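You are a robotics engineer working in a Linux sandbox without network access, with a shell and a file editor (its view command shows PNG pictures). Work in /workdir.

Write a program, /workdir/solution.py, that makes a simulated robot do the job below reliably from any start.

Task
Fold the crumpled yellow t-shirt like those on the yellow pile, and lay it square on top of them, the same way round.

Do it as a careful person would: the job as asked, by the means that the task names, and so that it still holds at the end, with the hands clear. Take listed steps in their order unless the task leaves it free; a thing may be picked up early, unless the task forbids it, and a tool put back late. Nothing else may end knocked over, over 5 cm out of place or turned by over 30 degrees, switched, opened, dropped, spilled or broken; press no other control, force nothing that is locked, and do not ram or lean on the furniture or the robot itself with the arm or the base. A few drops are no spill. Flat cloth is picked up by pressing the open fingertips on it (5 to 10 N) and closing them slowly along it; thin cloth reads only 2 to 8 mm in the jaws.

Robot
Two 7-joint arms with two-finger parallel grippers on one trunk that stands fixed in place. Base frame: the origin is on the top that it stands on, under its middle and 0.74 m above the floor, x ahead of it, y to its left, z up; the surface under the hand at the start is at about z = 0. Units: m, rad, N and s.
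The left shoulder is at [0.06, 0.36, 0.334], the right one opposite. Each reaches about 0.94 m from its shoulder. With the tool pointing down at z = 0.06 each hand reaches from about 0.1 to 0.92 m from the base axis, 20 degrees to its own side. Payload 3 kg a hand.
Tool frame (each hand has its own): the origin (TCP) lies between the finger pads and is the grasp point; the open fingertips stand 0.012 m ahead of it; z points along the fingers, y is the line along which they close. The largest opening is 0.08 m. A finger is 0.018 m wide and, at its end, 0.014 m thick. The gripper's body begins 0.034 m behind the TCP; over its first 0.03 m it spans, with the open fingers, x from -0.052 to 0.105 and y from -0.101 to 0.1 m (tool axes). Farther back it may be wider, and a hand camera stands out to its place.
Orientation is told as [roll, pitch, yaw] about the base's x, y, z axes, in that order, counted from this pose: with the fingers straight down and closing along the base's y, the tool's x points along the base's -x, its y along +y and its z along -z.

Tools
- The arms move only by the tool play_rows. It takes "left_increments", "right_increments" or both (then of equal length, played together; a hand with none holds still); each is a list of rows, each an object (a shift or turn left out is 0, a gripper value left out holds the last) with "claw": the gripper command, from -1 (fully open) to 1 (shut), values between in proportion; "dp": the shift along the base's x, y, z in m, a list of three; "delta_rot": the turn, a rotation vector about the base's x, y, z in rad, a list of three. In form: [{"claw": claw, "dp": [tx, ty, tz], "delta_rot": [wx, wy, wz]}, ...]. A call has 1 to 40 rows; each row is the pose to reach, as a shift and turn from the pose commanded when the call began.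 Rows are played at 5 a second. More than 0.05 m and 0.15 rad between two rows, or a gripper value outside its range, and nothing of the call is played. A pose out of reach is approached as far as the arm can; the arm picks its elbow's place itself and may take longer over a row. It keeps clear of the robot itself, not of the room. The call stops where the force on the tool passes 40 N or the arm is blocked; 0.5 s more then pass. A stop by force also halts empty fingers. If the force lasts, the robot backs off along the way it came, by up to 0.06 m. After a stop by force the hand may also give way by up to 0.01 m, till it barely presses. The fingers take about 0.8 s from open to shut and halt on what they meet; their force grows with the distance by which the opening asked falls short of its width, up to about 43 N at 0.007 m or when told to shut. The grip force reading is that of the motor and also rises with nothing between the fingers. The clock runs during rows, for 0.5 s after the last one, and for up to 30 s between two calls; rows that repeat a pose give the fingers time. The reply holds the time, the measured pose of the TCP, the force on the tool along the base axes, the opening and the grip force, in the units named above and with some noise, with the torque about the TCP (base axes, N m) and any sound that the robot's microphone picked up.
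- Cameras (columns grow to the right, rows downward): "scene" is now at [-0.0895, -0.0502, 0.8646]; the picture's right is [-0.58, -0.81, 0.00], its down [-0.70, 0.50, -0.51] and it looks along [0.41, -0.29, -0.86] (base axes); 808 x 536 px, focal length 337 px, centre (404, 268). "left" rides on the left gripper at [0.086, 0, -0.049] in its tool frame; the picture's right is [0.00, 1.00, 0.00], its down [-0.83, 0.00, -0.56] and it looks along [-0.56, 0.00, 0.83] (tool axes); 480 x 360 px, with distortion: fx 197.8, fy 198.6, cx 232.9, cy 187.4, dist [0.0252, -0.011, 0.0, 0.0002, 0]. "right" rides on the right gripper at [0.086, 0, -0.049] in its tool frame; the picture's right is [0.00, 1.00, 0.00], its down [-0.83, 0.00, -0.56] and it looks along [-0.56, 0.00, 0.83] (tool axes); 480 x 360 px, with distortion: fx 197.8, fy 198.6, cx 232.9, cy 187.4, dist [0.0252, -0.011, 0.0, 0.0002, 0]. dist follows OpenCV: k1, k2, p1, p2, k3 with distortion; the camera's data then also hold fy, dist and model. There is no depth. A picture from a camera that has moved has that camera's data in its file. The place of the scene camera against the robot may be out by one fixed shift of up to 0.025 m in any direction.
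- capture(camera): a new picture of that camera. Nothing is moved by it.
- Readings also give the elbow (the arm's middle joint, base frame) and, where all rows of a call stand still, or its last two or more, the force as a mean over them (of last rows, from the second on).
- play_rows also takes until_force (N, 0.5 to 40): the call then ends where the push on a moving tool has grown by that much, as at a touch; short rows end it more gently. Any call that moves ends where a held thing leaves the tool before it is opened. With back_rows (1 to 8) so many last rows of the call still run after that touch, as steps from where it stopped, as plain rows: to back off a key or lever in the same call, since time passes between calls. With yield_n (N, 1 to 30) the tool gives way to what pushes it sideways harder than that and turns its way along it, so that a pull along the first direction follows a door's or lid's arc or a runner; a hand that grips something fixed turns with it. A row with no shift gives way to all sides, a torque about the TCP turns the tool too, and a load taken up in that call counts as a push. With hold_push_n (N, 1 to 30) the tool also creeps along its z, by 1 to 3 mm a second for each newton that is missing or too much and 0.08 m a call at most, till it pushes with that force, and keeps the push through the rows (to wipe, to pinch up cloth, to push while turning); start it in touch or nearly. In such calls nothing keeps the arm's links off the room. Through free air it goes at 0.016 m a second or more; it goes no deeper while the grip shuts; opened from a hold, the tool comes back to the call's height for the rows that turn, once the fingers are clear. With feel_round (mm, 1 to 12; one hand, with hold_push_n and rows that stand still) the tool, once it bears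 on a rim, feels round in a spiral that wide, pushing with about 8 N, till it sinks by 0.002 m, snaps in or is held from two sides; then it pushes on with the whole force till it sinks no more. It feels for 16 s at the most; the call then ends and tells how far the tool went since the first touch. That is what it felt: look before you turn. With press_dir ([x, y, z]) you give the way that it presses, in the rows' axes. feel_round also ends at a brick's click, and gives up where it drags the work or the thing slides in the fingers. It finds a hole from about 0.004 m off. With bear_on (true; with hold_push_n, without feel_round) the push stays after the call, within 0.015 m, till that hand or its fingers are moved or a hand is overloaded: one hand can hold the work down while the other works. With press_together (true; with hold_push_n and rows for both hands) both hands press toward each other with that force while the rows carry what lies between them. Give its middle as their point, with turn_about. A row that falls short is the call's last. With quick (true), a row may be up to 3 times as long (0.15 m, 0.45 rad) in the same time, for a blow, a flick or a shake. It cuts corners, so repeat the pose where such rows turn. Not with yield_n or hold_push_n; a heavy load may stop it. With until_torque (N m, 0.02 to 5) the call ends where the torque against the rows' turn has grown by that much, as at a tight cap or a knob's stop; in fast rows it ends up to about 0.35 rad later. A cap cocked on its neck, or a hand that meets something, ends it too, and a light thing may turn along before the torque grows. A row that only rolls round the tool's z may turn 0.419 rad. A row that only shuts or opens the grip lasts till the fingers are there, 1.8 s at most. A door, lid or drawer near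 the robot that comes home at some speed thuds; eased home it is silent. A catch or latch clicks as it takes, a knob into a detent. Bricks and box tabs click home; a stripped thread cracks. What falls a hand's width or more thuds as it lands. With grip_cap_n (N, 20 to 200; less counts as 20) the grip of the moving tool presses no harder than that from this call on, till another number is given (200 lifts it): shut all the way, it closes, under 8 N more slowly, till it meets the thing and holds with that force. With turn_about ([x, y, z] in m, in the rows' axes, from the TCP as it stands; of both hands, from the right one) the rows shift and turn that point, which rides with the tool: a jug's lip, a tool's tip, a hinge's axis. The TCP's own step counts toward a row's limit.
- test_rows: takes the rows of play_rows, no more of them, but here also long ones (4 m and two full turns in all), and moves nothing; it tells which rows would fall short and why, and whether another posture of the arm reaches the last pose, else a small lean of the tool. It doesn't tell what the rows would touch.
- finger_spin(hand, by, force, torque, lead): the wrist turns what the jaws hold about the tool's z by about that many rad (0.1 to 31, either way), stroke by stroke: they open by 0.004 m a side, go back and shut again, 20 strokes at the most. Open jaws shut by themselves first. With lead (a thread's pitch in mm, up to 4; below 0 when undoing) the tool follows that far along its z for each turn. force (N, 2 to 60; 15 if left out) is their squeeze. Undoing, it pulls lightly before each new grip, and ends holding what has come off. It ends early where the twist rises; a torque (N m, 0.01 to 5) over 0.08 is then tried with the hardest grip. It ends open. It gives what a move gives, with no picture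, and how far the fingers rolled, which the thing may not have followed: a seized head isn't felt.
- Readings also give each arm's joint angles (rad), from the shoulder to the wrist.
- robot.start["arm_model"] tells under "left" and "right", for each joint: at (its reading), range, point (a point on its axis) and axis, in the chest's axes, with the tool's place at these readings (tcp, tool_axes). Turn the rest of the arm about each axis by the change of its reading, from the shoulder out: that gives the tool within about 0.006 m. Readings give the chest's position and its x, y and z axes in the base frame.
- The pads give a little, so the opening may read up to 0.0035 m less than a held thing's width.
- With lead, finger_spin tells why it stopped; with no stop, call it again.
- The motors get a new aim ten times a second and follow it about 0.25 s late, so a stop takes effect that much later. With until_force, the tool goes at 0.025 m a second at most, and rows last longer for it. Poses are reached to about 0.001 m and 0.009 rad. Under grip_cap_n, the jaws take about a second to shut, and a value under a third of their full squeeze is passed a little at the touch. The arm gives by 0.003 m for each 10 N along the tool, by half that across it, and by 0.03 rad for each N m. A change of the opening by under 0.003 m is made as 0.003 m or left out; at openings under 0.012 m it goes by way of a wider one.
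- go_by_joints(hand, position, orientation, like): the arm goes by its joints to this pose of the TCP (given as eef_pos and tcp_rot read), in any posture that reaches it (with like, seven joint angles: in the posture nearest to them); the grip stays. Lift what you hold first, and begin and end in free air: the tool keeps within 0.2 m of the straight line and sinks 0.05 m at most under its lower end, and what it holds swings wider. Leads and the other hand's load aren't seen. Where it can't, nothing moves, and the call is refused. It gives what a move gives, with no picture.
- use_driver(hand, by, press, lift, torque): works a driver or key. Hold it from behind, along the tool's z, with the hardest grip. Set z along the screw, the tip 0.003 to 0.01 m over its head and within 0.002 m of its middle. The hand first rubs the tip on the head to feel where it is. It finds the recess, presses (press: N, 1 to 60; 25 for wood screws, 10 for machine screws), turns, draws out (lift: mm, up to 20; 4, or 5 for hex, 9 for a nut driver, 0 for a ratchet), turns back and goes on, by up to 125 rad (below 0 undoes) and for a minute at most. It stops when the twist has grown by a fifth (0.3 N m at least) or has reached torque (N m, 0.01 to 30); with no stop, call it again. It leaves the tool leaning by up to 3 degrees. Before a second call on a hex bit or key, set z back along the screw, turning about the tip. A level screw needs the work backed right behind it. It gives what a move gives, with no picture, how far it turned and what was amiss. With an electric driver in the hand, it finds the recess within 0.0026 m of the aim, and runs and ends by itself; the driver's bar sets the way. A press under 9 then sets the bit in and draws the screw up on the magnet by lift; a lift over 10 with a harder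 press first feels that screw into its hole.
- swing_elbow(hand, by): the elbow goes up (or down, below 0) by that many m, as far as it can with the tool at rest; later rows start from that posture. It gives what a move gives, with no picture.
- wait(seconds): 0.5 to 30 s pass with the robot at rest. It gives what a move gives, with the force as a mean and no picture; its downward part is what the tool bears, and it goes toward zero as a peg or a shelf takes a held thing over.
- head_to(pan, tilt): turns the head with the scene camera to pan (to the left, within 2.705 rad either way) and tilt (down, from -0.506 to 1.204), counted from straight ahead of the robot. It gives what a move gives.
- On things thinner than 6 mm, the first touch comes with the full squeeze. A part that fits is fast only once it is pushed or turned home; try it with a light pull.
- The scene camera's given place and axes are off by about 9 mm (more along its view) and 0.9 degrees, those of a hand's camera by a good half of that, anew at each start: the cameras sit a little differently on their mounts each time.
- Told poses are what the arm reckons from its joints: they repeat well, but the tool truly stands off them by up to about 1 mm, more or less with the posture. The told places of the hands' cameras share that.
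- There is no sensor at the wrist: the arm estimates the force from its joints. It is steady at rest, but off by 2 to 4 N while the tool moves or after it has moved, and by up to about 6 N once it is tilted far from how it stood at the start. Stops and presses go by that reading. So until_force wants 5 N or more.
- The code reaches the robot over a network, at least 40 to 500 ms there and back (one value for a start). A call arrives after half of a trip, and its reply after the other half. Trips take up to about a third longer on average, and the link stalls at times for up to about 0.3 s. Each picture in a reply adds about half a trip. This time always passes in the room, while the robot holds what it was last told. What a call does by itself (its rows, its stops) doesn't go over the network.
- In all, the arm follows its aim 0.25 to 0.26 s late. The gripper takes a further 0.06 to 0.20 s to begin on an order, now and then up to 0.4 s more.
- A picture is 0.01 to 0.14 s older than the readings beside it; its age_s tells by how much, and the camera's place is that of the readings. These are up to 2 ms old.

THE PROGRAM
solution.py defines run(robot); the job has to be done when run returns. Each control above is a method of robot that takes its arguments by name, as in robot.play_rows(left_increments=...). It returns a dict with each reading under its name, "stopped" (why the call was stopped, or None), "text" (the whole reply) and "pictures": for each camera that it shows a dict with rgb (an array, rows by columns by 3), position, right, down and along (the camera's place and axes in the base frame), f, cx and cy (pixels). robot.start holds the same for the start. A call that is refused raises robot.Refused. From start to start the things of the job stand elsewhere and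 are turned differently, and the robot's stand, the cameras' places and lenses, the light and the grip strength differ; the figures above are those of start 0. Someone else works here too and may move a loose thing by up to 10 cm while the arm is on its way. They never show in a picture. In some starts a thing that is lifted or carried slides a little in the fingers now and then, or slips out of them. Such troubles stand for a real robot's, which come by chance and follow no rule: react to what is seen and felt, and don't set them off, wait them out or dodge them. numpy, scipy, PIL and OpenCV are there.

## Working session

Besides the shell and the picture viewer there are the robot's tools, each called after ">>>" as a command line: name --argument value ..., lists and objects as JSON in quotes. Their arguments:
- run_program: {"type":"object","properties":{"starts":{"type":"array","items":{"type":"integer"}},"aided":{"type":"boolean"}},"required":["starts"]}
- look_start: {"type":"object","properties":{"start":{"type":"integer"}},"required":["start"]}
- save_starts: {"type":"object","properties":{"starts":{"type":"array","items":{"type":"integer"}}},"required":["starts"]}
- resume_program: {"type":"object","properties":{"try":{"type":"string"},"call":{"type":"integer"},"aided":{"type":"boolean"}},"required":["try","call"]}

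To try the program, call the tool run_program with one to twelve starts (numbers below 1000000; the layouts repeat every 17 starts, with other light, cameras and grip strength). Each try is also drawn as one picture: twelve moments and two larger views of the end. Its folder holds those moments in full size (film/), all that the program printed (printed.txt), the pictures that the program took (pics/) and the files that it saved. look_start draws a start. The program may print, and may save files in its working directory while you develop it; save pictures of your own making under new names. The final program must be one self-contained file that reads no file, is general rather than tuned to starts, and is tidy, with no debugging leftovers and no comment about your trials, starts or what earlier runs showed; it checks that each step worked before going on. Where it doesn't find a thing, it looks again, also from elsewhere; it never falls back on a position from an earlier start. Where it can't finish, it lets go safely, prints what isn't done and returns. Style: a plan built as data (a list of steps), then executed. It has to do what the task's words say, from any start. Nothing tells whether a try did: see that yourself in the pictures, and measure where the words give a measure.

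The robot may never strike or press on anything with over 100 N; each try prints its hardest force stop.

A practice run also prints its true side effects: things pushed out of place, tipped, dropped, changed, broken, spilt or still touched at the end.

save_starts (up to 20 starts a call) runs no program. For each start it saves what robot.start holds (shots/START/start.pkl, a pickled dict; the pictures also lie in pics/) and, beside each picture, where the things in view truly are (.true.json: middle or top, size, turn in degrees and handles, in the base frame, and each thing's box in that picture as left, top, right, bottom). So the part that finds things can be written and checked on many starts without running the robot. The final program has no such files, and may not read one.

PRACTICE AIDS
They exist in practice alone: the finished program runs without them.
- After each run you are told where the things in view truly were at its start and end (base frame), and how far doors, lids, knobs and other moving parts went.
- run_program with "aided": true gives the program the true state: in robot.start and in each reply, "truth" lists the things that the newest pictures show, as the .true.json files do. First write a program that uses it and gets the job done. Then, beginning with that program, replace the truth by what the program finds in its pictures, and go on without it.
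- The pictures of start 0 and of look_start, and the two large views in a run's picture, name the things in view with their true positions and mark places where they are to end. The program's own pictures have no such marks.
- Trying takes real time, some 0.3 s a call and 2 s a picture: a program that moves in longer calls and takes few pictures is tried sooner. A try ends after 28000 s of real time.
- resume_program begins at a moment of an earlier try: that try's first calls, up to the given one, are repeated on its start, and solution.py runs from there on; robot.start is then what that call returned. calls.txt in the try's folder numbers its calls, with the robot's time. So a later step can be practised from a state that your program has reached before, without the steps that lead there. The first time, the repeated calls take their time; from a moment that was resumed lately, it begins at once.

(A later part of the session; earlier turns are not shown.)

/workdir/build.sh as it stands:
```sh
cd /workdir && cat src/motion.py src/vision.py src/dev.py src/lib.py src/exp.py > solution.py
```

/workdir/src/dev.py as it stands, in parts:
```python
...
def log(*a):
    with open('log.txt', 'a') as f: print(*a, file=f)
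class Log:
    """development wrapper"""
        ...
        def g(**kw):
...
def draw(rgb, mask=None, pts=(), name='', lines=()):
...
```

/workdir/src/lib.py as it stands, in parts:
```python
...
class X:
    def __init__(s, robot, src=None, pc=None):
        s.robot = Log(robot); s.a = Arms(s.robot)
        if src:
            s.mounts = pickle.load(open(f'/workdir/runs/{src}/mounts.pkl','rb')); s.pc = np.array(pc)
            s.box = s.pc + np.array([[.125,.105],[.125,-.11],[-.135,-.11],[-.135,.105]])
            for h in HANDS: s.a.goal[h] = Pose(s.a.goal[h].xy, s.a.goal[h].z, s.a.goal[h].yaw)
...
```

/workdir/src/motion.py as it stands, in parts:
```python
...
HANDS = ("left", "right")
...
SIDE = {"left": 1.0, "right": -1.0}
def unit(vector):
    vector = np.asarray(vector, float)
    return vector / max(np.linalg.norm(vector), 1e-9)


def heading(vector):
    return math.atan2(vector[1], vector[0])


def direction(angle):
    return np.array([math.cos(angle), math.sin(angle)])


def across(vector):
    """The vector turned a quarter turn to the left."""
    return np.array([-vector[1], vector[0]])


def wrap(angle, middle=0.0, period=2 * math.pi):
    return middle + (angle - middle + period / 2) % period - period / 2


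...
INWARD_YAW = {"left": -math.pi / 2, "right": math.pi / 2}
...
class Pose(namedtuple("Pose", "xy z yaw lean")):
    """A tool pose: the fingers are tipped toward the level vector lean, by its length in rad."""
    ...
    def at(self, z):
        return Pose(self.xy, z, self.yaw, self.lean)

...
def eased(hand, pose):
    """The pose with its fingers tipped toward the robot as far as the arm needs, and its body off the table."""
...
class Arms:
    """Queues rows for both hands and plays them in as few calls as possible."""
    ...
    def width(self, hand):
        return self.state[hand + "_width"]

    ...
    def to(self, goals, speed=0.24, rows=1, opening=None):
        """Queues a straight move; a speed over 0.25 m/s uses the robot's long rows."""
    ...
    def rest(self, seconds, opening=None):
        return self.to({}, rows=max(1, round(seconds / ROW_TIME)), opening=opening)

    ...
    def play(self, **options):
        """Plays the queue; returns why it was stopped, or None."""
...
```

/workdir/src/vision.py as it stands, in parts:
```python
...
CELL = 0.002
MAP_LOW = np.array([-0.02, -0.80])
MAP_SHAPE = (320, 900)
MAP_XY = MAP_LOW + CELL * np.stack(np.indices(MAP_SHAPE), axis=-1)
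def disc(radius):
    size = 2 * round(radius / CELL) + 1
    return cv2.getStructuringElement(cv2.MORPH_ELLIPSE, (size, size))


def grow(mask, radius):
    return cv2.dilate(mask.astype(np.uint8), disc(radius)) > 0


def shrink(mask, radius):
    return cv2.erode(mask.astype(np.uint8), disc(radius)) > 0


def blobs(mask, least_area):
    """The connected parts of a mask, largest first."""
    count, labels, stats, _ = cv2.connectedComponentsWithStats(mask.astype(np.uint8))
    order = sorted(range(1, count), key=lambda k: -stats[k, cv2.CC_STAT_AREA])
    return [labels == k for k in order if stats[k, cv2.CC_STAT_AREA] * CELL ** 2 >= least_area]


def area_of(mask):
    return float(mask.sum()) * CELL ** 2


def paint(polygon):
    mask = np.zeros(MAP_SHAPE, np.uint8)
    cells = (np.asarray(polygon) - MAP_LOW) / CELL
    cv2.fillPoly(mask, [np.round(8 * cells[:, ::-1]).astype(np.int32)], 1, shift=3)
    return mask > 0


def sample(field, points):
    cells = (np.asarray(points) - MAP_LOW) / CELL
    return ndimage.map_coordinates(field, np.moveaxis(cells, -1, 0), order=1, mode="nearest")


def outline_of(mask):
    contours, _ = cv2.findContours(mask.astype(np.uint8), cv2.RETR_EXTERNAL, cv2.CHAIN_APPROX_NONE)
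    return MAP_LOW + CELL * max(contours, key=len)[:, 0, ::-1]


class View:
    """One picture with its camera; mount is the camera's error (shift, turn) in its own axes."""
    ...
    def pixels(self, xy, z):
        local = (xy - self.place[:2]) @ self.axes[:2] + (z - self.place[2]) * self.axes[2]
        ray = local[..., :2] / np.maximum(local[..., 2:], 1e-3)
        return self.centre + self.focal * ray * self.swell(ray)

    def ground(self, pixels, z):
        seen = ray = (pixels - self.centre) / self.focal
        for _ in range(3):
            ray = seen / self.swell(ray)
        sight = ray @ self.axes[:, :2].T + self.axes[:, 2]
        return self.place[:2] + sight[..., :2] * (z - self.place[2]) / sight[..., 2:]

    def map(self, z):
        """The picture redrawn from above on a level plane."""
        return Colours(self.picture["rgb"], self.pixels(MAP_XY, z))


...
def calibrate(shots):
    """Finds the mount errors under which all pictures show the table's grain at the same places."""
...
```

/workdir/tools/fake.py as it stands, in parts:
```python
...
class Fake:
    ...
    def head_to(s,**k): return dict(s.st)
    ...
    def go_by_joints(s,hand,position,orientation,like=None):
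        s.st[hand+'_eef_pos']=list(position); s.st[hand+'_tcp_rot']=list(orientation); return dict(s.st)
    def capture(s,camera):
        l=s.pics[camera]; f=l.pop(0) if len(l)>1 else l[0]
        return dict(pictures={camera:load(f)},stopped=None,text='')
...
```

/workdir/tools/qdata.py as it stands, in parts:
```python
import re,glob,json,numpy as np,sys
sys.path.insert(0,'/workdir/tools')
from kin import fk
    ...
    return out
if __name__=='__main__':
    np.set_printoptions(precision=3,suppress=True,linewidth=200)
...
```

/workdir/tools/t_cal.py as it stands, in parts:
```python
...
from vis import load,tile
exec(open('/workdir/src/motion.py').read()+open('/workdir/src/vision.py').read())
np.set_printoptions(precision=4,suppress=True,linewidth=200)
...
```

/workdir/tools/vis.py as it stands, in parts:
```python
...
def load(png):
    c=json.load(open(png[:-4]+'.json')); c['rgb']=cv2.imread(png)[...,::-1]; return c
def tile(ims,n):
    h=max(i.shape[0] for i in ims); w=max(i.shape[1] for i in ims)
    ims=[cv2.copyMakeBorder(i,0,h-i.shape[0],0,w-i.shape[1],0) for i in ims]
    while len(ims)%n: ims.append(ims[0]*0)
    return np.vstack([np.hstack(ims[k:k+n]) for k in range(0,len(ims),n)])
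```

View /workdir/pics/o.png

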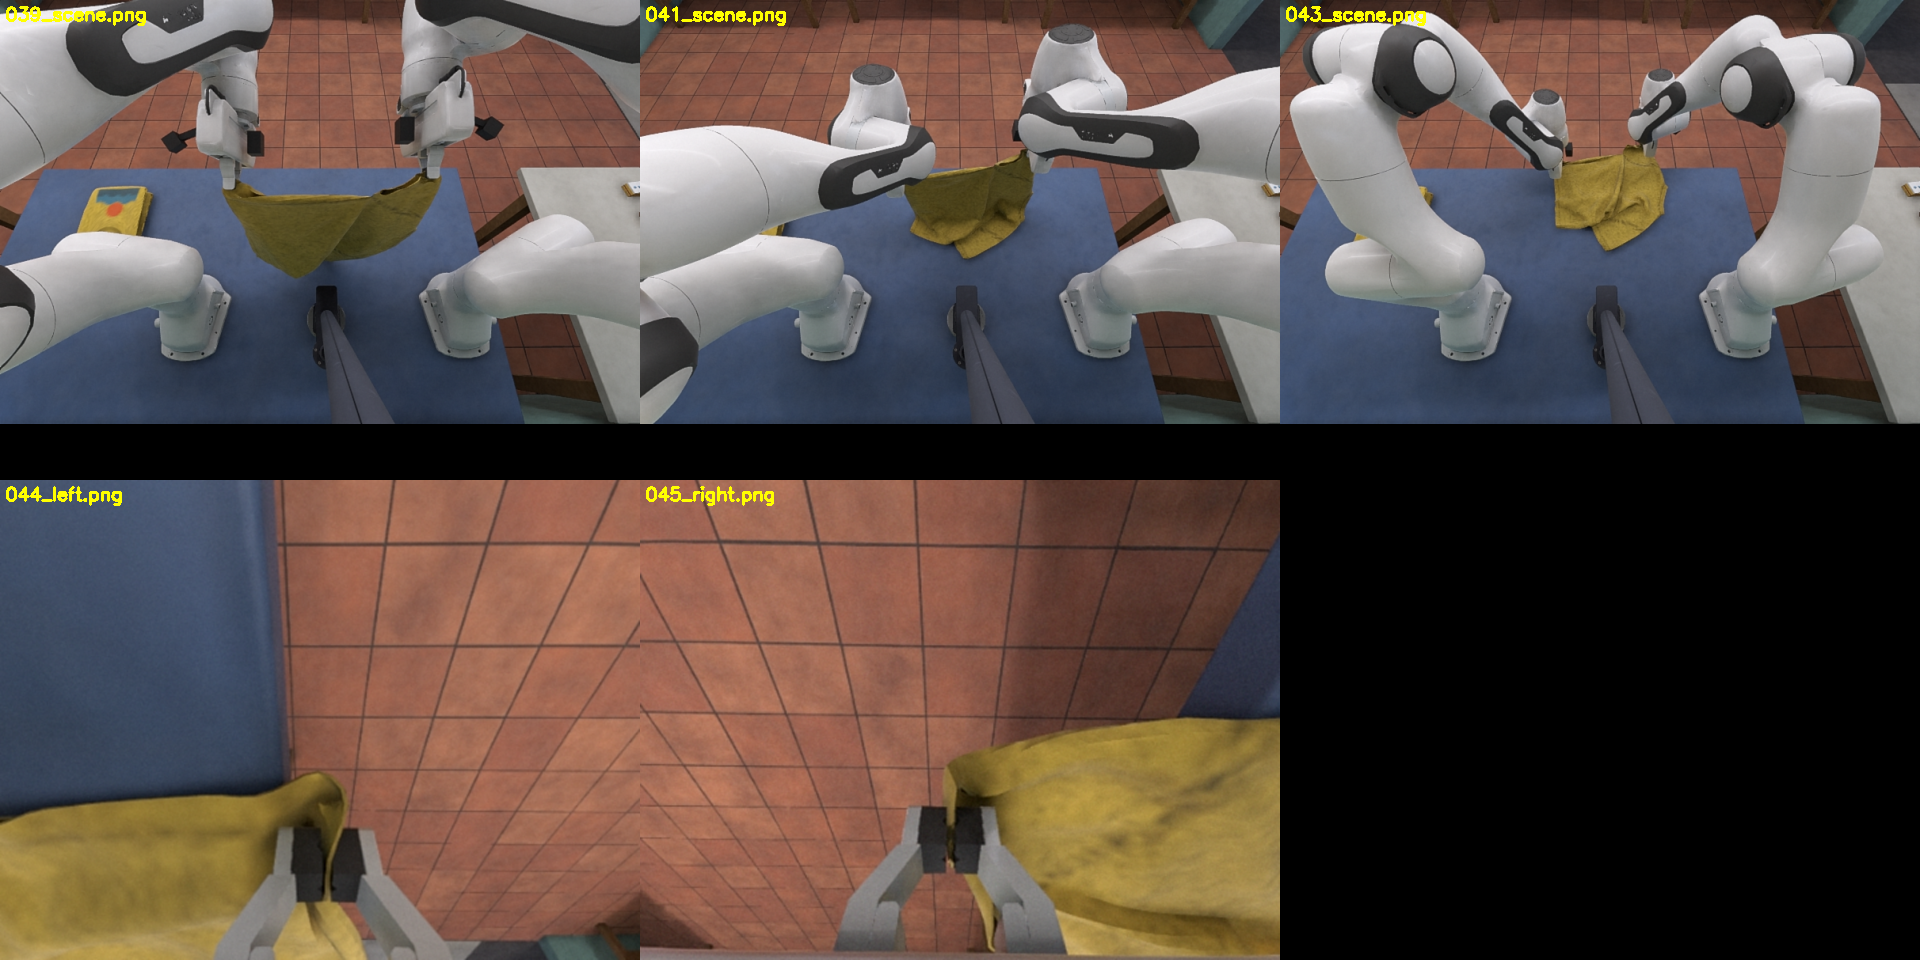

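```bash
cd /workdir && cat > tools/zoom.py <<'EOF'
# zoom.py MOUNTRUN z xlo xhi ylo yhi png...  -> calibrated top views with a grid
import sys,pickle,glob; sys.path.insert(0,'/workdir/tools')
from vis import *
exec(open('/workdir/src/motion.py').read()); exec(open('/workdir/src/vision.py').read())
def top(png,mounts,z,xr,yr,res=0.001):
    n=png[:-4].split('_')[-1]; pic=load(png); v=View(n,pic,mounts[n])
    xs=np.arange(xr[1],xr[0],-res); ys=np.arange(yr[1],yr[0],-res)
    uv=v.pixels(np.stack(np.meshgrid(xs,ys,indexing='ij'),-1),z).astype(np.float32)
    im=cv2.remap(np.ascontiguousarray(pic['rgb'][...,::-1]),uv[...,0],uv[...,1],cv2.INTER_CUBIC); o=im.copy()
    for x in np.arange(np.ceil(xr[0]*20),np.floor(xr[1]*20)+1)/20:
        r=int(round((xr[1]-x)/res)); cv2.line(o,(0,r),(im.shape[1],r),(255,255,255),1)
        for I in (im,o): cv2.putText(I,f'{x:.2f}',(2,r-2),0,.4,(255,255,255))
    for y in np.arange(np.ceil(yr[0]*20),np.floor(yr[1]*20)+1)/20:
        c=int(round((yr[1]-y)/res)); cv2.line(o,(c,0),(c,im.shape[0]),(255,255,255),1)
        for I in (im,o): cv2.putText(I,f'{y:.2f}',(c+2,12),0,.35,(255,255,255))
    im=cv2.addWeighted(im,.85,o,.15,0); cv2.putText(im,'/'.join(png.split('/')[-3::2]),(40,im.shape[0]-8),0,.5,(0,255,255))
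    return im
if __name__=='__main__':
    a=sys.argv; z,x0,x1,y0,y1=map(float,a[2:7])
    ims=[top(p,pickle.load(open((f'/workdir/runs/{a[1]}' if a[1]!='-' else p.split('/pics')[0])+'/mounts.pkl','rb')),z,(x0,x1),(y0,y1)) for p in a[7:]]
    im=tile(ims,min(len(ims),max(1,1900//ims[0].shape[1])))
    cv2.imwrite('/workdir/pics/o.png',im)
EOF
python3 tools/zoom.py 008_start16 0.004 0.1 0.65 -0.3 0.3 runs/009_start16/pics/043_scene.png runs/008_start16/pics/030_scene.png; python3 - <<'EOF'
import sys; sys.path.insert(0,'/workdir/tools')
from zoom import *
a=cv2.imread('/workdir/pics/o.png'); b=top('/workdir/runs/008_start4/pics/'+sorted(f.split('/')[-1] for f in glob.glob('/workdir/runs/008_start4/pics/*scene.png'))[-3],pickle.load(open('/workdir/runs/008_start4/mounts.pkl','rb')),0.004,(0.1,0.65),(-0.3,0.3))
cv2.imwrite('/workdir/pics/o.png',np.hstack([a,b]))
EOF
```

```text
(no output)
```

View /workdir/pics/o.png

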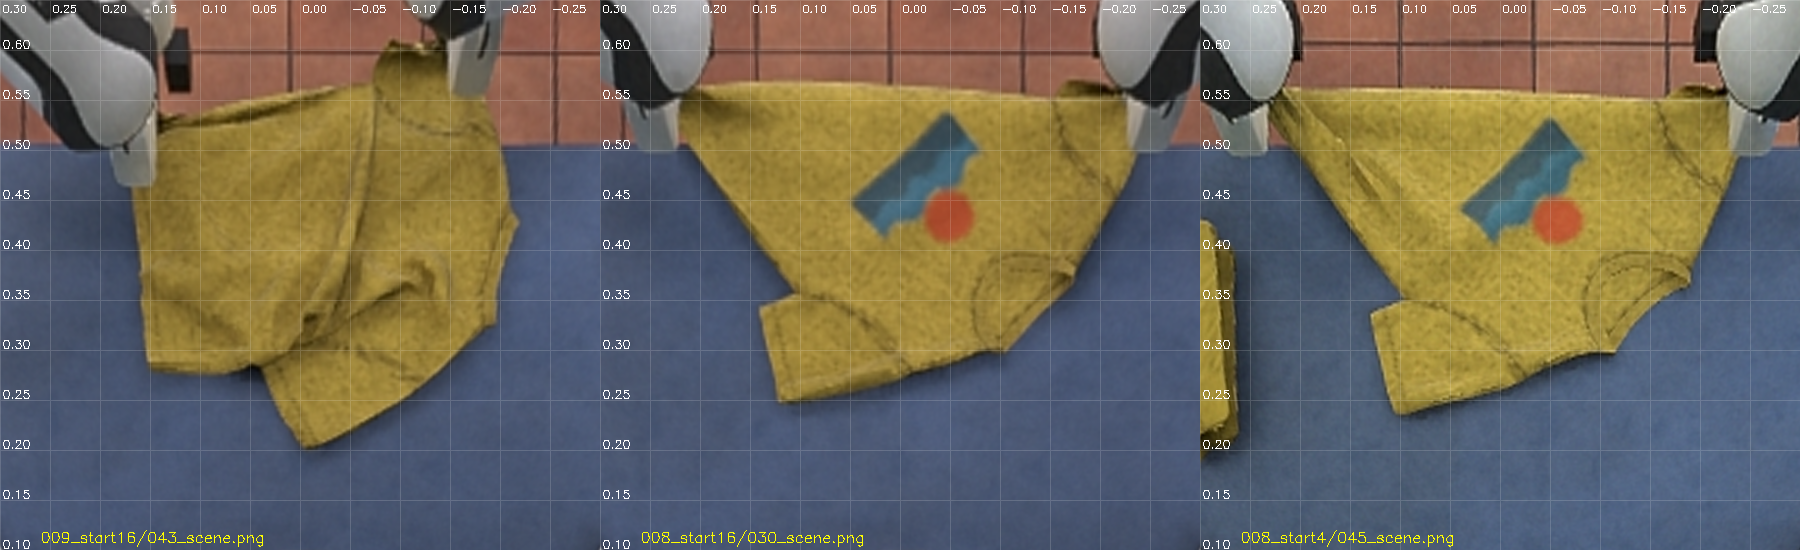

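```bash
cd /workdir && cat > src/shirt.py <<'EOF'


# ---------------------------------------------------------------- the shirt's cut

# Points of the flat shirt are (down from the neck line, across from the middle), in m.
HALF_CUT = [(0.010, 0.0), (0.0, 0.054), (0.055, 0.155), (0.115, 0.250), (0.197, 0.203), (0.182, 0.158), (0.420, 0.152)]
CUT = np.array(HALF_CUT + [(down, -side) for down, side in HALF_CUT[:0:-1]])
CUT_LOW, CUT_CELL = np.array([-0.2, -0.45]), 0.001


def cut_distances():
    inside = np.zeros((820, 900), np.uint8)
    cv2.fillPoly(inside, [np.round((CUT - CUT_LOW) / CUT_CELL)[:, ::-1].astype(np.int32)], 1)
    return CUT_CELL * (ndimage.distance_transform_edt(1 - inside) - ndimage.distance_transform_edt(inside))


CUT_DISTANCE = cut_distances()


def outside_cut(points):
    """How far points of the shirt's plane lie outside its outline; below 0 inside."""
    cells = np.moveaxis((points - CUT_LOW) / CUT_CELL, -1, 0)
    return ndimage.map_coordinates(CUT_DISTANCE, cells, order=1, mode="nearest")


def along_outline(polygon, step):
    ends = np.roll(polygon, -1, axis=0)
    return np.vstack([np.linspace(a, b, max(1, round(np.linalg.norm(b - a) / step)), endpoint=False)
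                      for a, b in zip(polygon, ends)])


class Drape:
    """The shirt lying doubled along a crease: the line's origin and direction on the table, and in the cut."""

    def __init__(self, origin, along, place):
        self.origin, self.along, self.place = origin, along, np.asarray(place, float)
        self.inward = across(along) * -np.sign(across(along)[0])

    def crease_axes(self):
        along = direction(self.place[2])
        return np.array([along, across(along)])

    def in_crease(self, points):
        """Points of the cut as (along the crease, to its left)."""
        return (np.asarray(points) - self.place[:2]) @ self.crease_axes().T

    def on_table(self, points):
        local = self.in_crease(points)
        return self.origin + local[..., :1] * self.along + np.abs(local[..., 1:]) * self.inward

    def in_cut(self, xy, half):
        local = np.stack([(xy - self.origin) @ self.along, half * (xy - self.origin) @ self.inward], -1)
        return self.place[:2] + local @ self.crease_axes()

    def outside(self, xy):
        return np.minimum(outside_cut(self.in_cut(xy, 1.0)), outside_cut(self.in_cut(xy, -1.0)))


def fit_drape(cloth, bare, ends):
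    """The drape that best explains the cloth and the bare table before two hands, and its mean error in m."""
    origin, along, span = (ends[0] + ends[1]) / 2, unit(ends[0] - ends[1]), np.linalg.norm(ends[0] - ends[1])
    inward = Drape(origin, along, np.zeros(3)).inward
    clear = (MAP_XY - origin) @ inward > 0.03
    rim = MAP_XY[cloth & ~shrink(cloth, CELL) & grow(bare, 0.008) & clear]
    known = ((cloth | bare) & clear & grow(cloth, 0.12))[::4, ::4]
    xy, covered = MAP_XY[::4, ::4][known], cloth[::4, ::4][known]

    def mismatch(place):
        return np.count_nonzero((Drape(origin, along, place).outside(xy) < 0) != covered)

    def gaps(place):
        drape = Drape(origin, along, place)
        outside = drape.outside(xy)
        return np.concatenate([drape.outside(rim), np.where((outside < 0) != covered, outside, 0.0),
                               outside_cut(drape.in_cut(np.array(ends), 1.0)) + 0.012])

    edge = along_outline(CUT, 0.02)
    places = [np.append((a + b) / 2, heading(a - b)) for a in edge[edge[:, 1] >= 0] for b in edge
              if -0.005 < np.linalg.norm(a - b) - span < 0.06]
    places += [place + [0.0, 0.0, math.pi] for place in places]
    if not places or len(rim) < 50:
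        return None, math.inf
    best = min((optimize.least_squares(gaps, place, loss="soft_l1", f_scale=0.004, x_scale=[1, 1, 5], max_nfev=25)
                for place in sorted(places, key=mismatch)[:8]), key=lambda result: result.cost)
    return Drape(origin, along, best.x), float(np.abs(best.fun).sum() / len(rim))
EOF
cat > tools/t_fit.py <<'EOF'
import sys,pickle,glob,time; sys.path.insert(0,'/workdir/tools')
from vis import *
for f in ('motion','vision','shirt'): exec(open(f'/workdir/src/{f}.py').read())
cases=[('008_start16',-3,(.55,.226),(.55,-.226)),('008_start4',-3,(.55,.235),(.55,-.235)),('008_start10',-3,(.55,.2136),(.55,-.2137)),('008_start5',-4,(.55,.197),(.55,-.197)),('009_start16',-1,(.525,.155),(.61,-.155))]
ims=[]
for r,i,l,rr in cases:
    mounts=pickle.load(open(f'/workdir/runs/{r.replace("009","008")}/mounts.pkl','rb'))
    f=sorted(glob.glob(f'/workdir/runs/{r}/pics/*scene.png'))[i]
    m=View('scene',load(f),mounts['scene']).map(0.004)
    c=m.cloth&grow(m.yellow,0.03); c=ndimage.binary_fill_holes(shrink(grow(c,0.004),0.004))
    c=[b for b in blobs(c,0.01) if abs(MAP_XY[b].mean(0)[1])<0.2][0]
    bare=(m.table|m.floor)&~c
    t=time.time(); d,e=fit_drape(c,bare,[np.array(l),np.array(rr)])
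    print(r,time.time()-t,e,d.in_cut(np.array([l,rr]),1.0).round(3))
    im=m.rgb.astype(np.uint8)[...,::-1].copy(); im=cv2.resize(im,None,fx=2,fy=2)
    for p in d.on_table(along_outline(CUT,0.004)): cv2.circle(im,tuple(((p-MAP_LOW)/CELL*2+.5).round().astype(int)[::-1].tolist()),1,(255,0,255),-1)
    im=im[::-1,::-1][:520,700:1320].copy(); cv2.putText(im,f'{r} {e:.4f}',(5,500),0,.6,(0,255,255)); ims.append(im)
cv2.imwrite('/workdir/pics/o.png',tile(ims,3))
EOF
python3 tools/t_fit.py
```

```text
008_start16 0.39780521392822266 0.004024148267637326 [[ 0.408  0.127]
 [ 0.104 -0.207]]
008_start4 0.3555014133453369 0.004647171398161958 [[ 0.424 -0.131]
 [ 0.1    0.209]]
008_start10 0.5386278629302979 0.02034922050403127 [[ 0.357 -0.131]
 [ 0.035  0.149]]
008_start5 0.7401046752929688 0.028016414038030783 [[0.399 0.   ]
 [0.005 0.   ]]
009_start16 1.1606619358062744 0.025761190816748436 [[0.384 0.055]
 [0.097 0.201]]
```

View /workdir/pics/o.png

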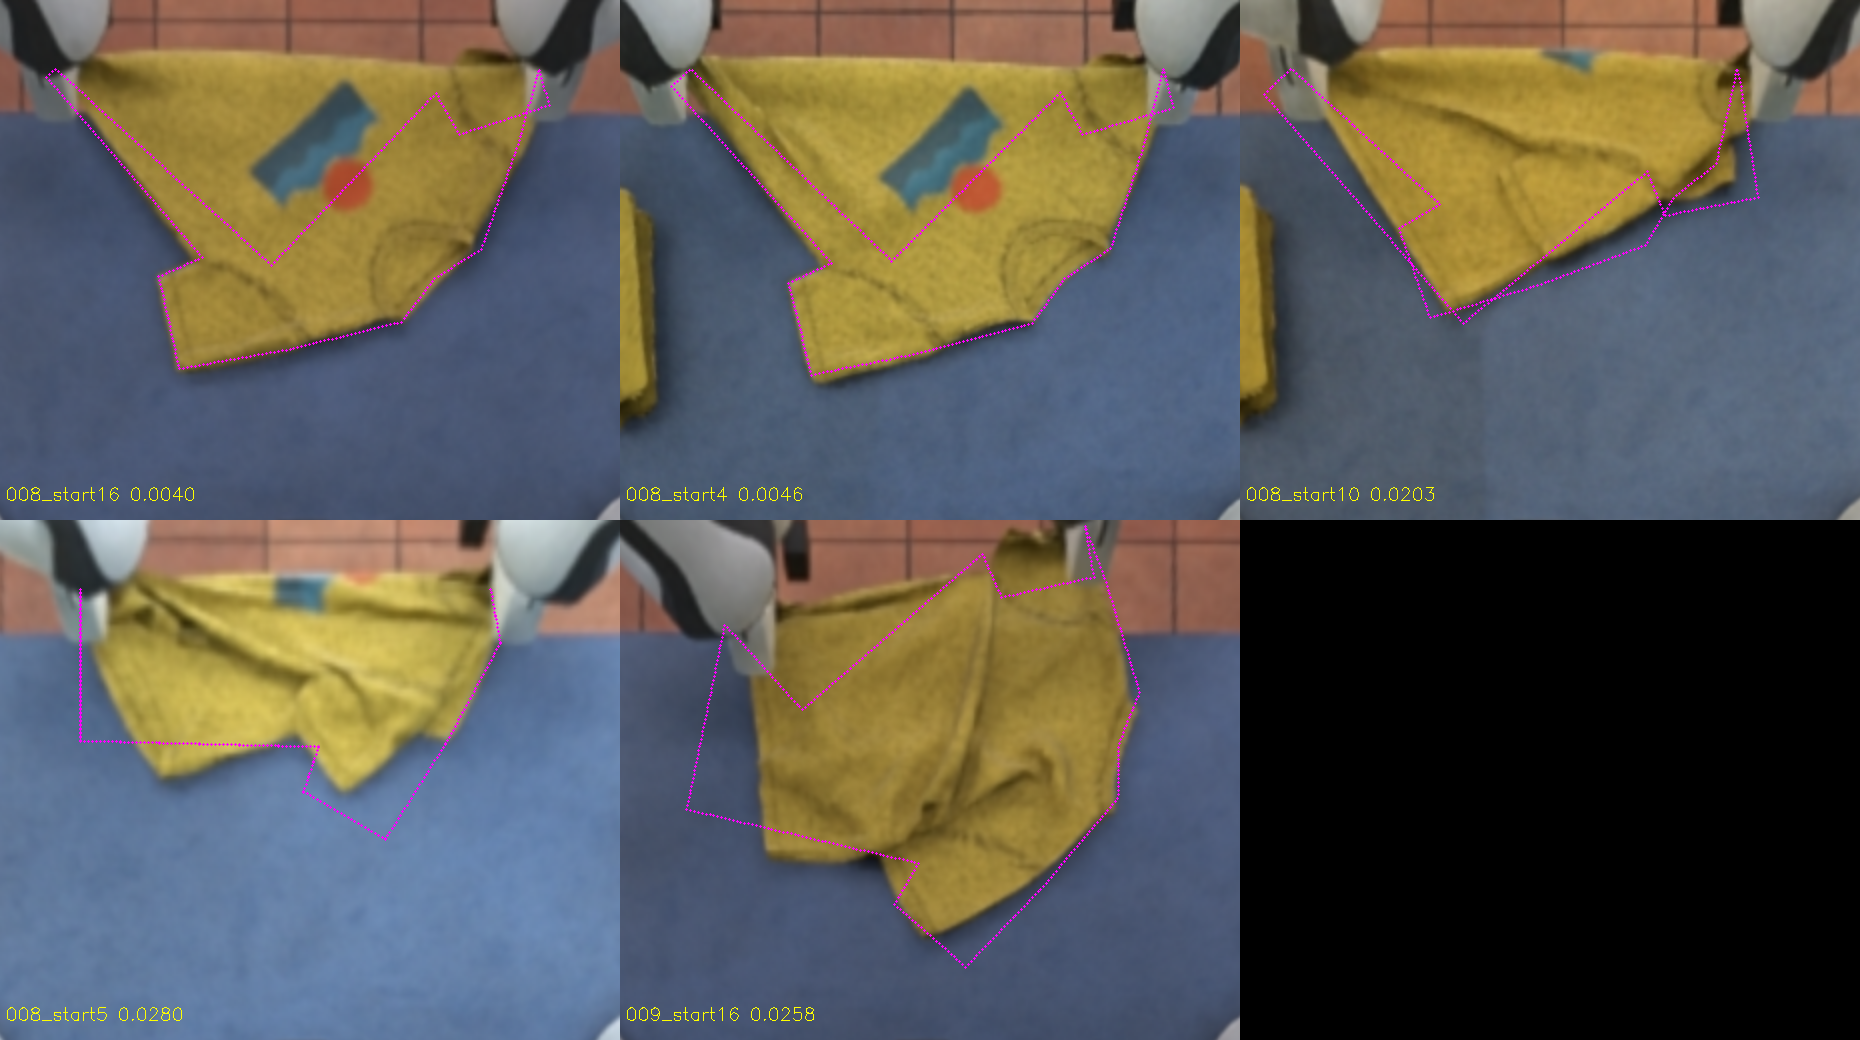

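```bash
cd /workdir && cat > /tmp/t3.py <<'EOF'
import sys; sys.path.insert(0,'/workdir/tools')
from vis import *
for f in ('motion','vision','shirt'): exec(open(f'/workdir/src/{f}.py').read())
K={}
for s,n in ((1,'1'),(-1,'2')):
    K['H'+n]=(np.array([.41,s*.0945]),np.array([1.,0])); K['P'+n]=(np.array([.022,s*.0945]),np.array([-.88,s*.48]))
    K['S'+n]=(np.array([.115,s*.25]),unit([-.3,s*1])); K['A'+n]=(np.array([.41,s*.15]),unit([1,s]))
    K['N'+n]=(np.array([.0,s*.054]),np.array([-1.,0])); K['Q'+n]=(np.array([.055,s*.155]),np.array([-.88,s*.48]))
K['M']=(np.array([.01,0]),np.array([-1.,0]))
ims=[]
for a,b in [('A1','S2'),('A1','Q2'),('A1','P2'),('A1','N2'),('A1','M'),('A1','N1'),('A1','P1'),('H1','P1'),('H1','M'),('H1','N1'),('H1','N2'),('H1','P2'),('H1','S2'),('S1','S2'),('H1','Q1'),('H1','S1')]:
    u,v=K[a][0]-.012*K[a][1],K[b][0]-.012*K[b][1]
    d=Drape(np.array([.5,0]),np.array([0,1.]),np.append((u+v)/2,heading(u-v)))
    ex=[]
    for n,(k,o) in K.items():
        loc=d.in_crease(k); h=np.sign(loc[1])
        pts=d.on_table(np.array([k+.02*o,k,k-.03*o]))
        m=outside_cut(d.in_cut(pts,-h)).min()
        if m>0.0 and abs(loc[1])>.06 and n[0] in 'HPSA': ex.append('%s:%.3f'%(n,m))
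    L=np.abs(d.in_crease(CUT)[:,1]).max()
    print(a,b,'span %.3f L %.3f'%(np.linalg.norm(u-v),L),ex)
    im=np.zeros((260,330,3),np.uint8); e=along_outline(CUT,.003)
    for p,l in zip(d.on_table(e),d.in_crease(e)[:,1]): cv2.circle(im,(int(165-p[1]*500),int(20+(.5-p[0])*500)),1,(255,200,0) if l>0 else (0,200,255),-1)
    for n,(k,o) in K.items():
        if n[0] in 'HP': p=d.on_table(k); cv2.putText(im,n,(int(165-p[1]*500),int(20+(.5-p[0])*500)),0,.4,(255,255,255))
    cv2.putText(im,a+b,(5,250),0,.6,(0,255,0)); ims.append(im)
cv2.imwrite('/workdir/pics/o.png',tile(ims,4))
EOF
python3 /tmp/t3.py
```

```text
A1 S2 span 0.474 L 0.295 ['P1:0.067', 'S1:0.137', 'P2:0.105']
A1 Q2 span 0.444 L 0.270 ['P1:0.044', 'S1:0.021', 'S2:0.011']
A1 P2 span 0.435 L 0.259 ['H2:0.011', 'S2:0.046', 'A2:0.018']
A1 N2 span 0.436 L 0.271 ['H2:0.055', 'S2:0.087', 'A2:0.068']
A1 M span 0.405 L 0.281 ['H2:0.106', 'P2:0.020', 'S2:0.127', 'A2:0.125']
A1 N1 span 0.399 L 0.319 ['H2:0.165', 'P2:0.076', 'S2:0.156', 'A2:0.192']
A1 P1 span 0.373 L 0.347 ['H2:0.198', 'P2:0.099', 'S2:0.181', 'A2:0.226']
H1 P1 span 0.365 L 0.340 ['H2:0.130', 'P2:0.065', 'S2:0.151', 'A2:0.164']
H1 M span 0.388 L 0.265 ['H2:0.097', 'P2:0.007', 'S2:0.087', 'A2:0.121']
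H1 N1 span 0.388 L 0.313 ['H2:0.122', 'P2:0.050', 'S2:0.109', 'A2:0.157']
H1 N2 span 0.414 L 0.247 ['S1:0.027', 'H2:0.064', 'S2:0.058', 'A2:0.068']
H1 P2 span 0.409 L 0.266 ['S1:0.047', 'H2:0.036', 'S2:0.021', 'A2:0.024']
H1 S2 span 0.435 L 0.317 ['P1:0.103', 'S1:0.150', 'P2:0.118']
S1 S2 span 0.477 L 0.302 ['H1:0.149', 'A1:0.169', 'H2:0.149', 'A2:0.169']
H1 Q1 span 0.337 L 0.386 ['P1:0.021', 'H2:0.128', 'P2:0.122', 'S2:0.234', 'A2:0.162']
H1 S1 span 0.314 L 0.436 ['P1:0.164', 'H2:0.139', 'P2:0.280', 'S2:0.307', 'A2:0.174']
```

View /workdir/pics/o.png

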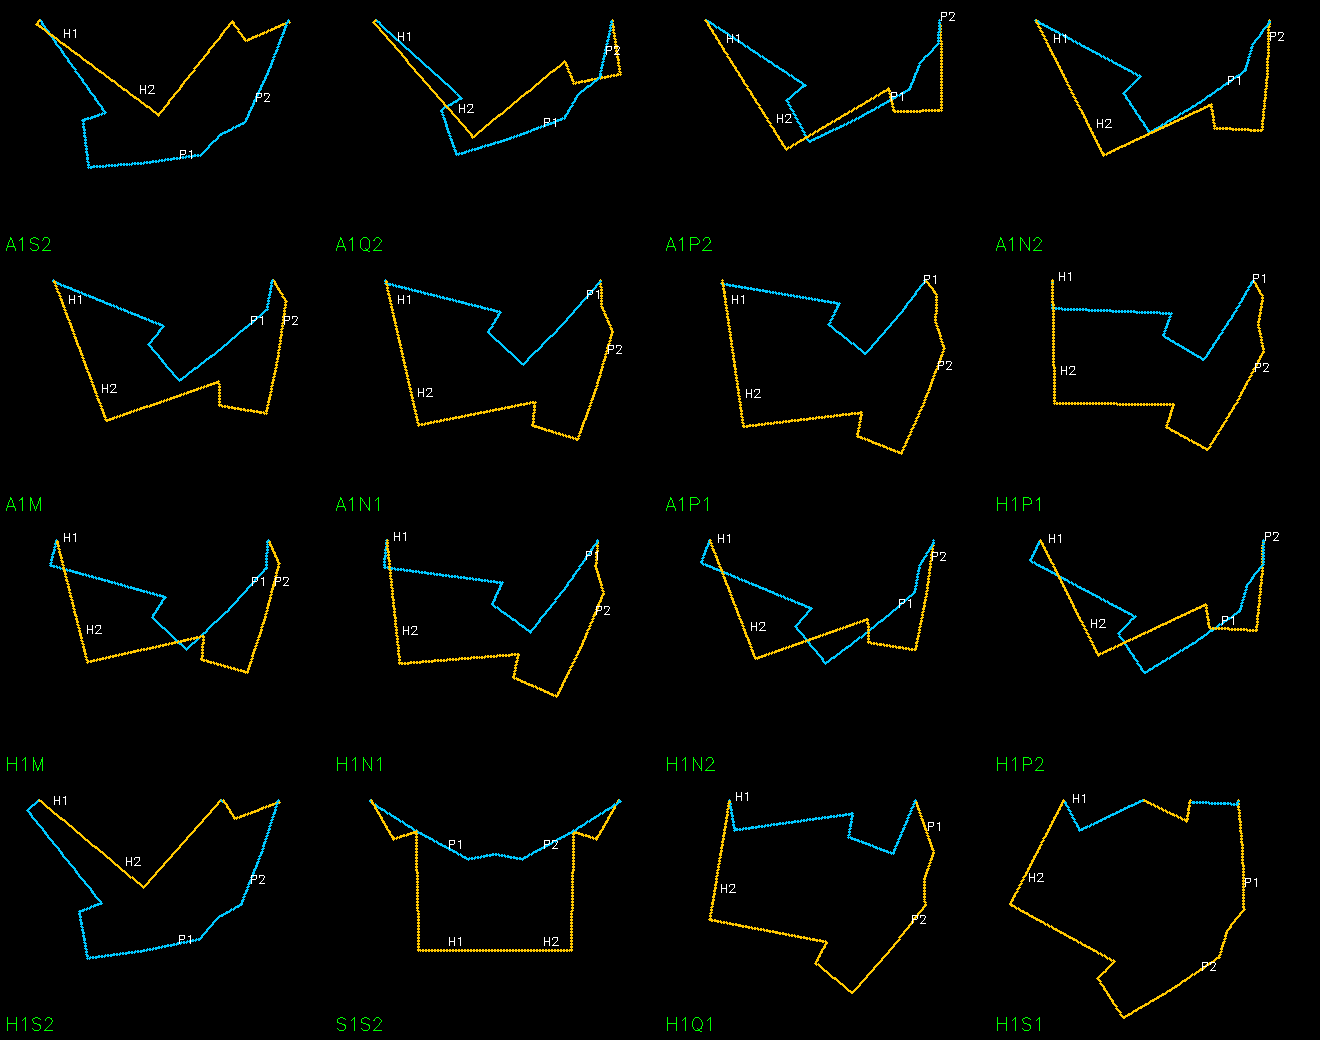

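```bash
cd /workdir && cat > src/lib.py <<'EOF'


FOLD = 0.092
HEM = 0.41
KEYS = [(np.array([down, side * wide]), unit([out[0], side * out[1]]), name + '+-'[side < 0]) for side in (1, -1)
        for down, wide, out, name in ((HEM, FOLD, (1, 0), 'H'), (0.021, FOLD, (-0.88, 0.48), 'P'), (0.115, 0.25, (-0.3, 1), 'S'))]
Sight = namedtuple("Sight", "cloth bare sun sea rgb")
YAW = INWARD_YAW

def tips(mask, radius=0.03):
    pts = outline_of(mask)
    k = disc(radius).astype(np.float32); k /= k.sum()
    inside = sample(cv2.filter2D(mask.astype(np.float32), -1, k), pts)
    return pts, inside
def tip_axis(mask, p, radius=0.04):
    xy = MAP_XY[mask]; near = xy[np.linalg.norm(xy-p, axis=1) < radius]
    return unit(p - near.mean(0))
def snap(mask, p, out, reach=0.025):
    t = np.arange(-reach, reach, 0.0005)
    v = sample(cv2.GaussianBlur(mask.astype(np.float32),(0,0),1.0), p + t[:,None]*out) > 0.5
    cross = np.flatnonzero(v[:-1] & ~v[1:])
    return None if not len(cross) else p + t[cross[np.abs(t[cross]).argmin()]]*out

def hold_cost(u, v):
    if u[0] < v[0]: u, v = v, u
    if u[0] < 0.35 or v[0] > 0.14 or np.linalg.norm(u-v) < 0.35: return math.inf
    side = np.sign(u[1])
    return min(abs(side*v[1]-FOLD) + 0.5*abs(side*u[1]-FOLD), 0.09 + np.linalg.norm(v - [0.115, -side*0.25]))

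class X:
    def __init__(s, robot, src=None):
        s.robot = Log(robot); s.a = Arms(s.robot)
        if src:
            s.mounts, s.pc, s.edge = pickle.load(open(f'/workdir/runs/{src}/survey.pkl','rb'))
            s.setup()
            for h in HANDS: s.a.goal[h] = Pose(s.a.goal[h].xy, s.a.goal[h].z, s.a.goal[h].yaw)
    def setup(s):
        s.box = s.pc + np.array([[.125,.105],[.125,-.11],[-.135,-.11],[-.135,.105]])
        s.yc = min(0.0, s.pc[1]-0.33)
        pickle.dump(s.mounts, open('mounts.pkl','wb')); pickle.dump((s.mounts, s.pc, s.edge), open('survey.pkl','wb'))
    def survey(s):
        a = s.a
        s.robot.head_to(pan=0, tilt=1.1)
        a.to(dict(left=Pose((0.44,0.42),0.30,0,(-0.5,0)), right=Pose((0.44,-0.22),0.30,0,(-0.5,0))),speed=0.5).rest(0.4).play()
        shots = [(c, s.shot(c)) for c in HANDS]
        a.to(dict(left=Pose((0.38,0.25),0.26,YAW['left']), right=Pose((0.38,-0.28),0.26,YAW['right'])),speed=0.5).rest(0.4).play()
        shots += [(c, s.shot(c)) for c in ('scene','left','right')]
        s.mounts, n = calibrate(shots)
        M = View('left', shots[0][1], s.mounts['left']).map(0.035); s.pc = MAP_XY[blobs(M.sun,0.0008)[0]].mean(0) - [0.026,0]
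        T = blobs(shrink(View('scene', shots[2][1], s.mounts['scene']).map(0).table, 0.004), 0.01)[0]
        s.edge = float(np.median(np.where(T, MAP_XY[...,0], 0).max(0)[np.abs(MAP_XY[0,:,1])<0.15])) + 0.004
        log('edge', s.edge, 'pile', s.pc, n); s.setup()
    def shot(s, c): return s.robot.capture(camera=c)['pictures'][c]
    def look(s, cams=('scene',), z=0.004):
        cloth = np.zeros(MAP_SHAPE,bool); table = cloth.copy(); first=None
        for c in cams:
            v = View(c, s.shot(c), s.mounts[c]); m = v.map(z)
            sh = np.vstack([s.box, v.ground(v.pixels(s.box,0.045), z)])
            ok = ~paint(cv2.convexHull(sh.astype(np.float32))[:,0])
            cloth |= m.cloth & grow(m.yellow,0.03) & ok; table |= (m.table | m.floor & (MAP_XY[...,0]>s.edge-0.01)) & ok
            first = first or m
        mask = ndimage.binary_fill_holes(shrink(grow(cloth & ~table,0.004),0.004))
        mask = blobs(grow(shrink(mask,0.002),0.002), 0.002)[0]
        return Sight(mask, table & ~mask, first.sun & mask, first.sea & shrink(mask, 0.006), first.rgb)
    def pinch(s, grips, z=0.0135, gap=0.05, inset=0.005, yaws={}):
        a = s.a; above = {}
        for h,(p,d) in grips.items():
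            d = unit(d); xy = np.array(p) - inset*d
            lean = np.linalg.norm(eased(h, Pose(xy, z, 0)).lean)
            if lean*abs(d[0]) > 0.05:
                d = np.array([np.sign(d[0])*0.05/lean, np.copysign(math.sqrt(1-(0.05/lean)**2), d[1])])
            above[h] = Pose(xy, 0.10, wrap(heading(d)-math.pi/2, yaws.get(h, 0.7*YAW[h]), math.pi))
        a.to(above, speed=0.6, opening={h: gap for h in grips})
        a.to({h: g.at(0.03) for h,g in above.items()}, speed=0.4)
        a.to({h: g.at(z) for h,g in above.items()}, speed=0.06).rest(0.2).play()
        a.rest(0.2, {h:0 for h in grips}).play()
    def release(s, hands):
        a = s.a
        a.rest(0.2, {h:0.05 for h in hands})
        a.to({h: a.goal[h].at(a.goal[h].z+0.08) for h in hands}, speed=0.4)
    def two(s, l, r, speed=0.24, yaw=None):
        yaw = yaw or {h: s.a.goal[h].yaw for h in HANDS}
        return s.a.to(dict(left=Pose(l[:2], l[2], yaw['left']), right=Pose(r[:2], r[2], yaw['right'])), speed=speed)
    def park(s, h): return Pose((0.42, SIDE[h]*0.42), 0.25, YAW[h])
    def straighten(s, h):
        q = list(s.a.state[h+'_joint angles'])
        if abs(q[2]) > 0.2:
            like = [q[0]+q[2], q[1], 0.0, q[3], 0.0, q[5], q[6]]
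            s.a.state = s.robot.go_by_joints(hand=h, position=s.a.state[h+'_eef_pos'], orientation=s.a.state[h+'_tcp_rot'], like=like)
    def show(s, name='', cams=('scene',)):
        v = s.look(cams); draw(v.rgb, v.cloth, name=name); return v
    def both(s, x, z, span, yaw): return {h: Pose((x, s.yc+SIDE[h]*span/2), z, yaw[h]) for h in HANDS}
    def gap(s): return np.linalg.norm(s.a.aim['left'].position-s.a.aim['right'].position)
    def come_back(s, hands):
        a = s.a
        a.to({h: Pose((s.edge-0.05, a.goal[h].xy[1]), 0.05, a.goal[h].yaw) for h in hands}, speed=0.24)
    def strip(s, p, d, z=0.0135):
        a = s.a
        a.to({'left': s.park('left')}, speed=0.6)
        s.pinch({'right': (p, d)}, z=z)
        y0 = min(0.17, s.pc[1]-0.2); Y = YAW['right']
        a.to({'right': a.goal['right'].at(0.15)}, speed=0.5)
        a.to({'right': Pose((0.33, y0), 0.56, Y)}, speed=0.5).rest(0.4)
        a.to({'right': Pose((0.33, y0), 0.47, Y)}, speed=0.3)
        a.to({'right': Pose((0.38, y0-0.52), 0.07, Y), 'left': Pose((0.40,y0+0.14),0.24,YAW['left'])}, speed=0.35).play()
        s.straighten('left')
        v = s.look(('scene','left'))
        pts, ins = tips(v.cloth); dist = np.linalg.norm(pts-a.aim['right'].xy,axis=1)
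        i = (dist - 0.15*ins).argmax(); p = pts[i]
        d = tip_axis(v.cloth, p); draw(v.rgb, v.cloth, [p], f'len {dist[i]:.3f} {dist.max():.3f} w {a.width("right")}')
        s.pinch({'left': (p, d)}, gap=0.04, inset=0.002)
        return s.gap() + 0.005
    def spread(s, span, yaw, end, drop=0.37, z=0.03):
        a = s.a
        a.to({h: a.goal[h].at(0.10) for h in HANDS}, speed=0.4)
        a.to(s.both(0.33,0.25,min(span,s.gap()+0.03),yaw),speed=0.4).to(s.both(end-0.37,drop+0.03,span,yaw),speed=0.3).rest(1.0)
        a.to(s.both(end-0.37,drop-0.03,span,yaw),speed=0.24).to(s.both(end-0.05,0.05,span,yaw),speed=0.24).to(s.both(end,z,span,yaw),speed=0.15).play()
    def fit(s):
        v = s.look(); ends = [s.a.aim[h].xy for h in HANDS]
        d, err = fit_drape(v.cloth, v.bare, ends)
        log('fit', err, d and d.in_cut(np.array(ends),1.0).round(3).tolist(), 'sun', area_of(v.sun))
        return v, d, err
    def choose(s, v, d):
        opts = []
        for k, out, name in KEYS:
            side = d.in_crease(k)[1]
            zone = d.on_table(np.array([k+0.02*out, k, k-0.03*out])); o = unit(zone[0]-zone[2])
            p = snap(v.cloth, zone[1], o)
            if abs(side) > 0.07 and p is not None and outside_cut(d.in_cut(zone, -np.sign(side))).min() > 0.015:
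                opts.append((k, p, o, name))
        held = {h: (d.in_cut(s.a.aim[h].xy, 1.0), s.a.aim[h].xy, None, 'held') for h in HANDS}
        pairs = [(l, r) for l in opts+[held['left']] for r in opts+[held['right']]
                 if l[1][1]-r[1][1] > 0.12 and (l[2] is not None or r[2] is not None)]
        if not pairs: return None
        best = min(pairs, key=lambda lr: hold_cost(lr[0][0], lr[1][0]))
        return dict(zip(HANDS, best)) if hold_cost(best[0][0], best[1][0]) < 0.2 else None
    def unfold(s, cycles=6):
        a = s.a
        v = s.look(('scene','left','right'), 0.01)
        pts, ins = tips(v.cloth); p = pts[ins.argmin()]
        span = s.strip(p, tip_axis(v.cloth,p), 0.015); yaw = dict(YAW); final = False
        for k in range(cycles):
            s.spread(span, yaw, s.edge-0.015 if final else s.edge+0.06, z=0.018 if final else 0.03)
            v, d, err = s.fit()
            pick = s.choose(v, d) if err < 0.014 else None
            line = [d.on_table(along_outline(CUT,0.01))] if d else []
            if final:
                draw(v.rgb, v.cloth, [], f'FINAL {err:.4f}', line); return
            if pick is None:
                pts, ins = tips(v.cloth); i = (-pts[:,0] - 0.3*ins).argmax(); p = pts[i]
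                draw(v.rgb, v.cloth, [p], f'poor {err:.4f}', line)
                s.come_back(HANDS); s.release(HANDS)
                span = s.strip(p, tip_axis(v.cloth,p)); yaw = dict(YAW)
                continue
            new = [h for h in HANDS if pick[h][2] is not None]
            draw(v.rgb, v.cloth, [pick[h][1] for h in new], f'{err:.4f} {pick["left"][3]} {pick["right"][3]}', line)
            s.come_back(new); s.release(new)
            s.pinch({h: pick[h][1:3] for h in new}, gap=0.04, inset=0.002)
            final = hold_cost(pick['left'][0], pick['right'][0]) < 0.001 and area_of(v.sun) > 0.0008
            ends = [pick[h][0] for h in HANDS]
            span = np.linalg.norm(ends[0]-ends[1]) - 0.008*len(new)
            for h in new: yaw[h] = 0.0
EOF
cat > src/exp.py <<'EOF'

def run(robot):
    x = X(robot); x.survey(); x.unfold(5)
EOF
sed -i 's#src/vision.py src/dev.py#src/vision.py src/shirt.py src/dev.py#' build.sh; sh build.sh; python3 tools/fake.py 008_start16 && grep -E "fit|edge" /tmp/fake_start16/log.txt
```

```text
ok clock 115.90000000000003
edge 0.504 pile [0.30593548 0.65326055] 561
fit 0.12115054175553877 [[0.283, -0.174], [0.377, 0.252]] sun 0.000168
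fit 0.23595060241097568 [[0.0, -0.439], [0.154, -0.023]] sun 0.0
fit 0.07804700375132712 [[0.416, 0.132], [0.195, -0.253]] sun 0.0
fit 0.07804700375132712 [[0.416, 0.132], [0.195, -0.253]] sun 0.0
fit 0.07804700375132712 [[0.416, 0.132], [0.195, -0.253]] sun 0.0
```

```bash
cd /workdir && python3 - <<'EOF'
s=open('src/lib.py').read()
s=s.replace("""            s.pinch({h: pick[h][1:3] for h in new}, gap=0.04, inset=0.002)
""","""            turn = math.pi/2 - heading(pick['left'][1]-pick['right'][1])
            s.pinch({h: pick[h][1:3] for h in new}, gap=0.04, inset=0.002, yaws={h: 0.4*YAW[h]-turn for h in new})
""").replace("yaw[h] = 0.0\n","yaw[h] = a.goal[h].yaw + turn\n")
open('src/lib.py','w').write(s)
EOF
sh build.sh; python3 tools/fake.py 008_start16
```

```text
ok clock 115.90000000000003
```

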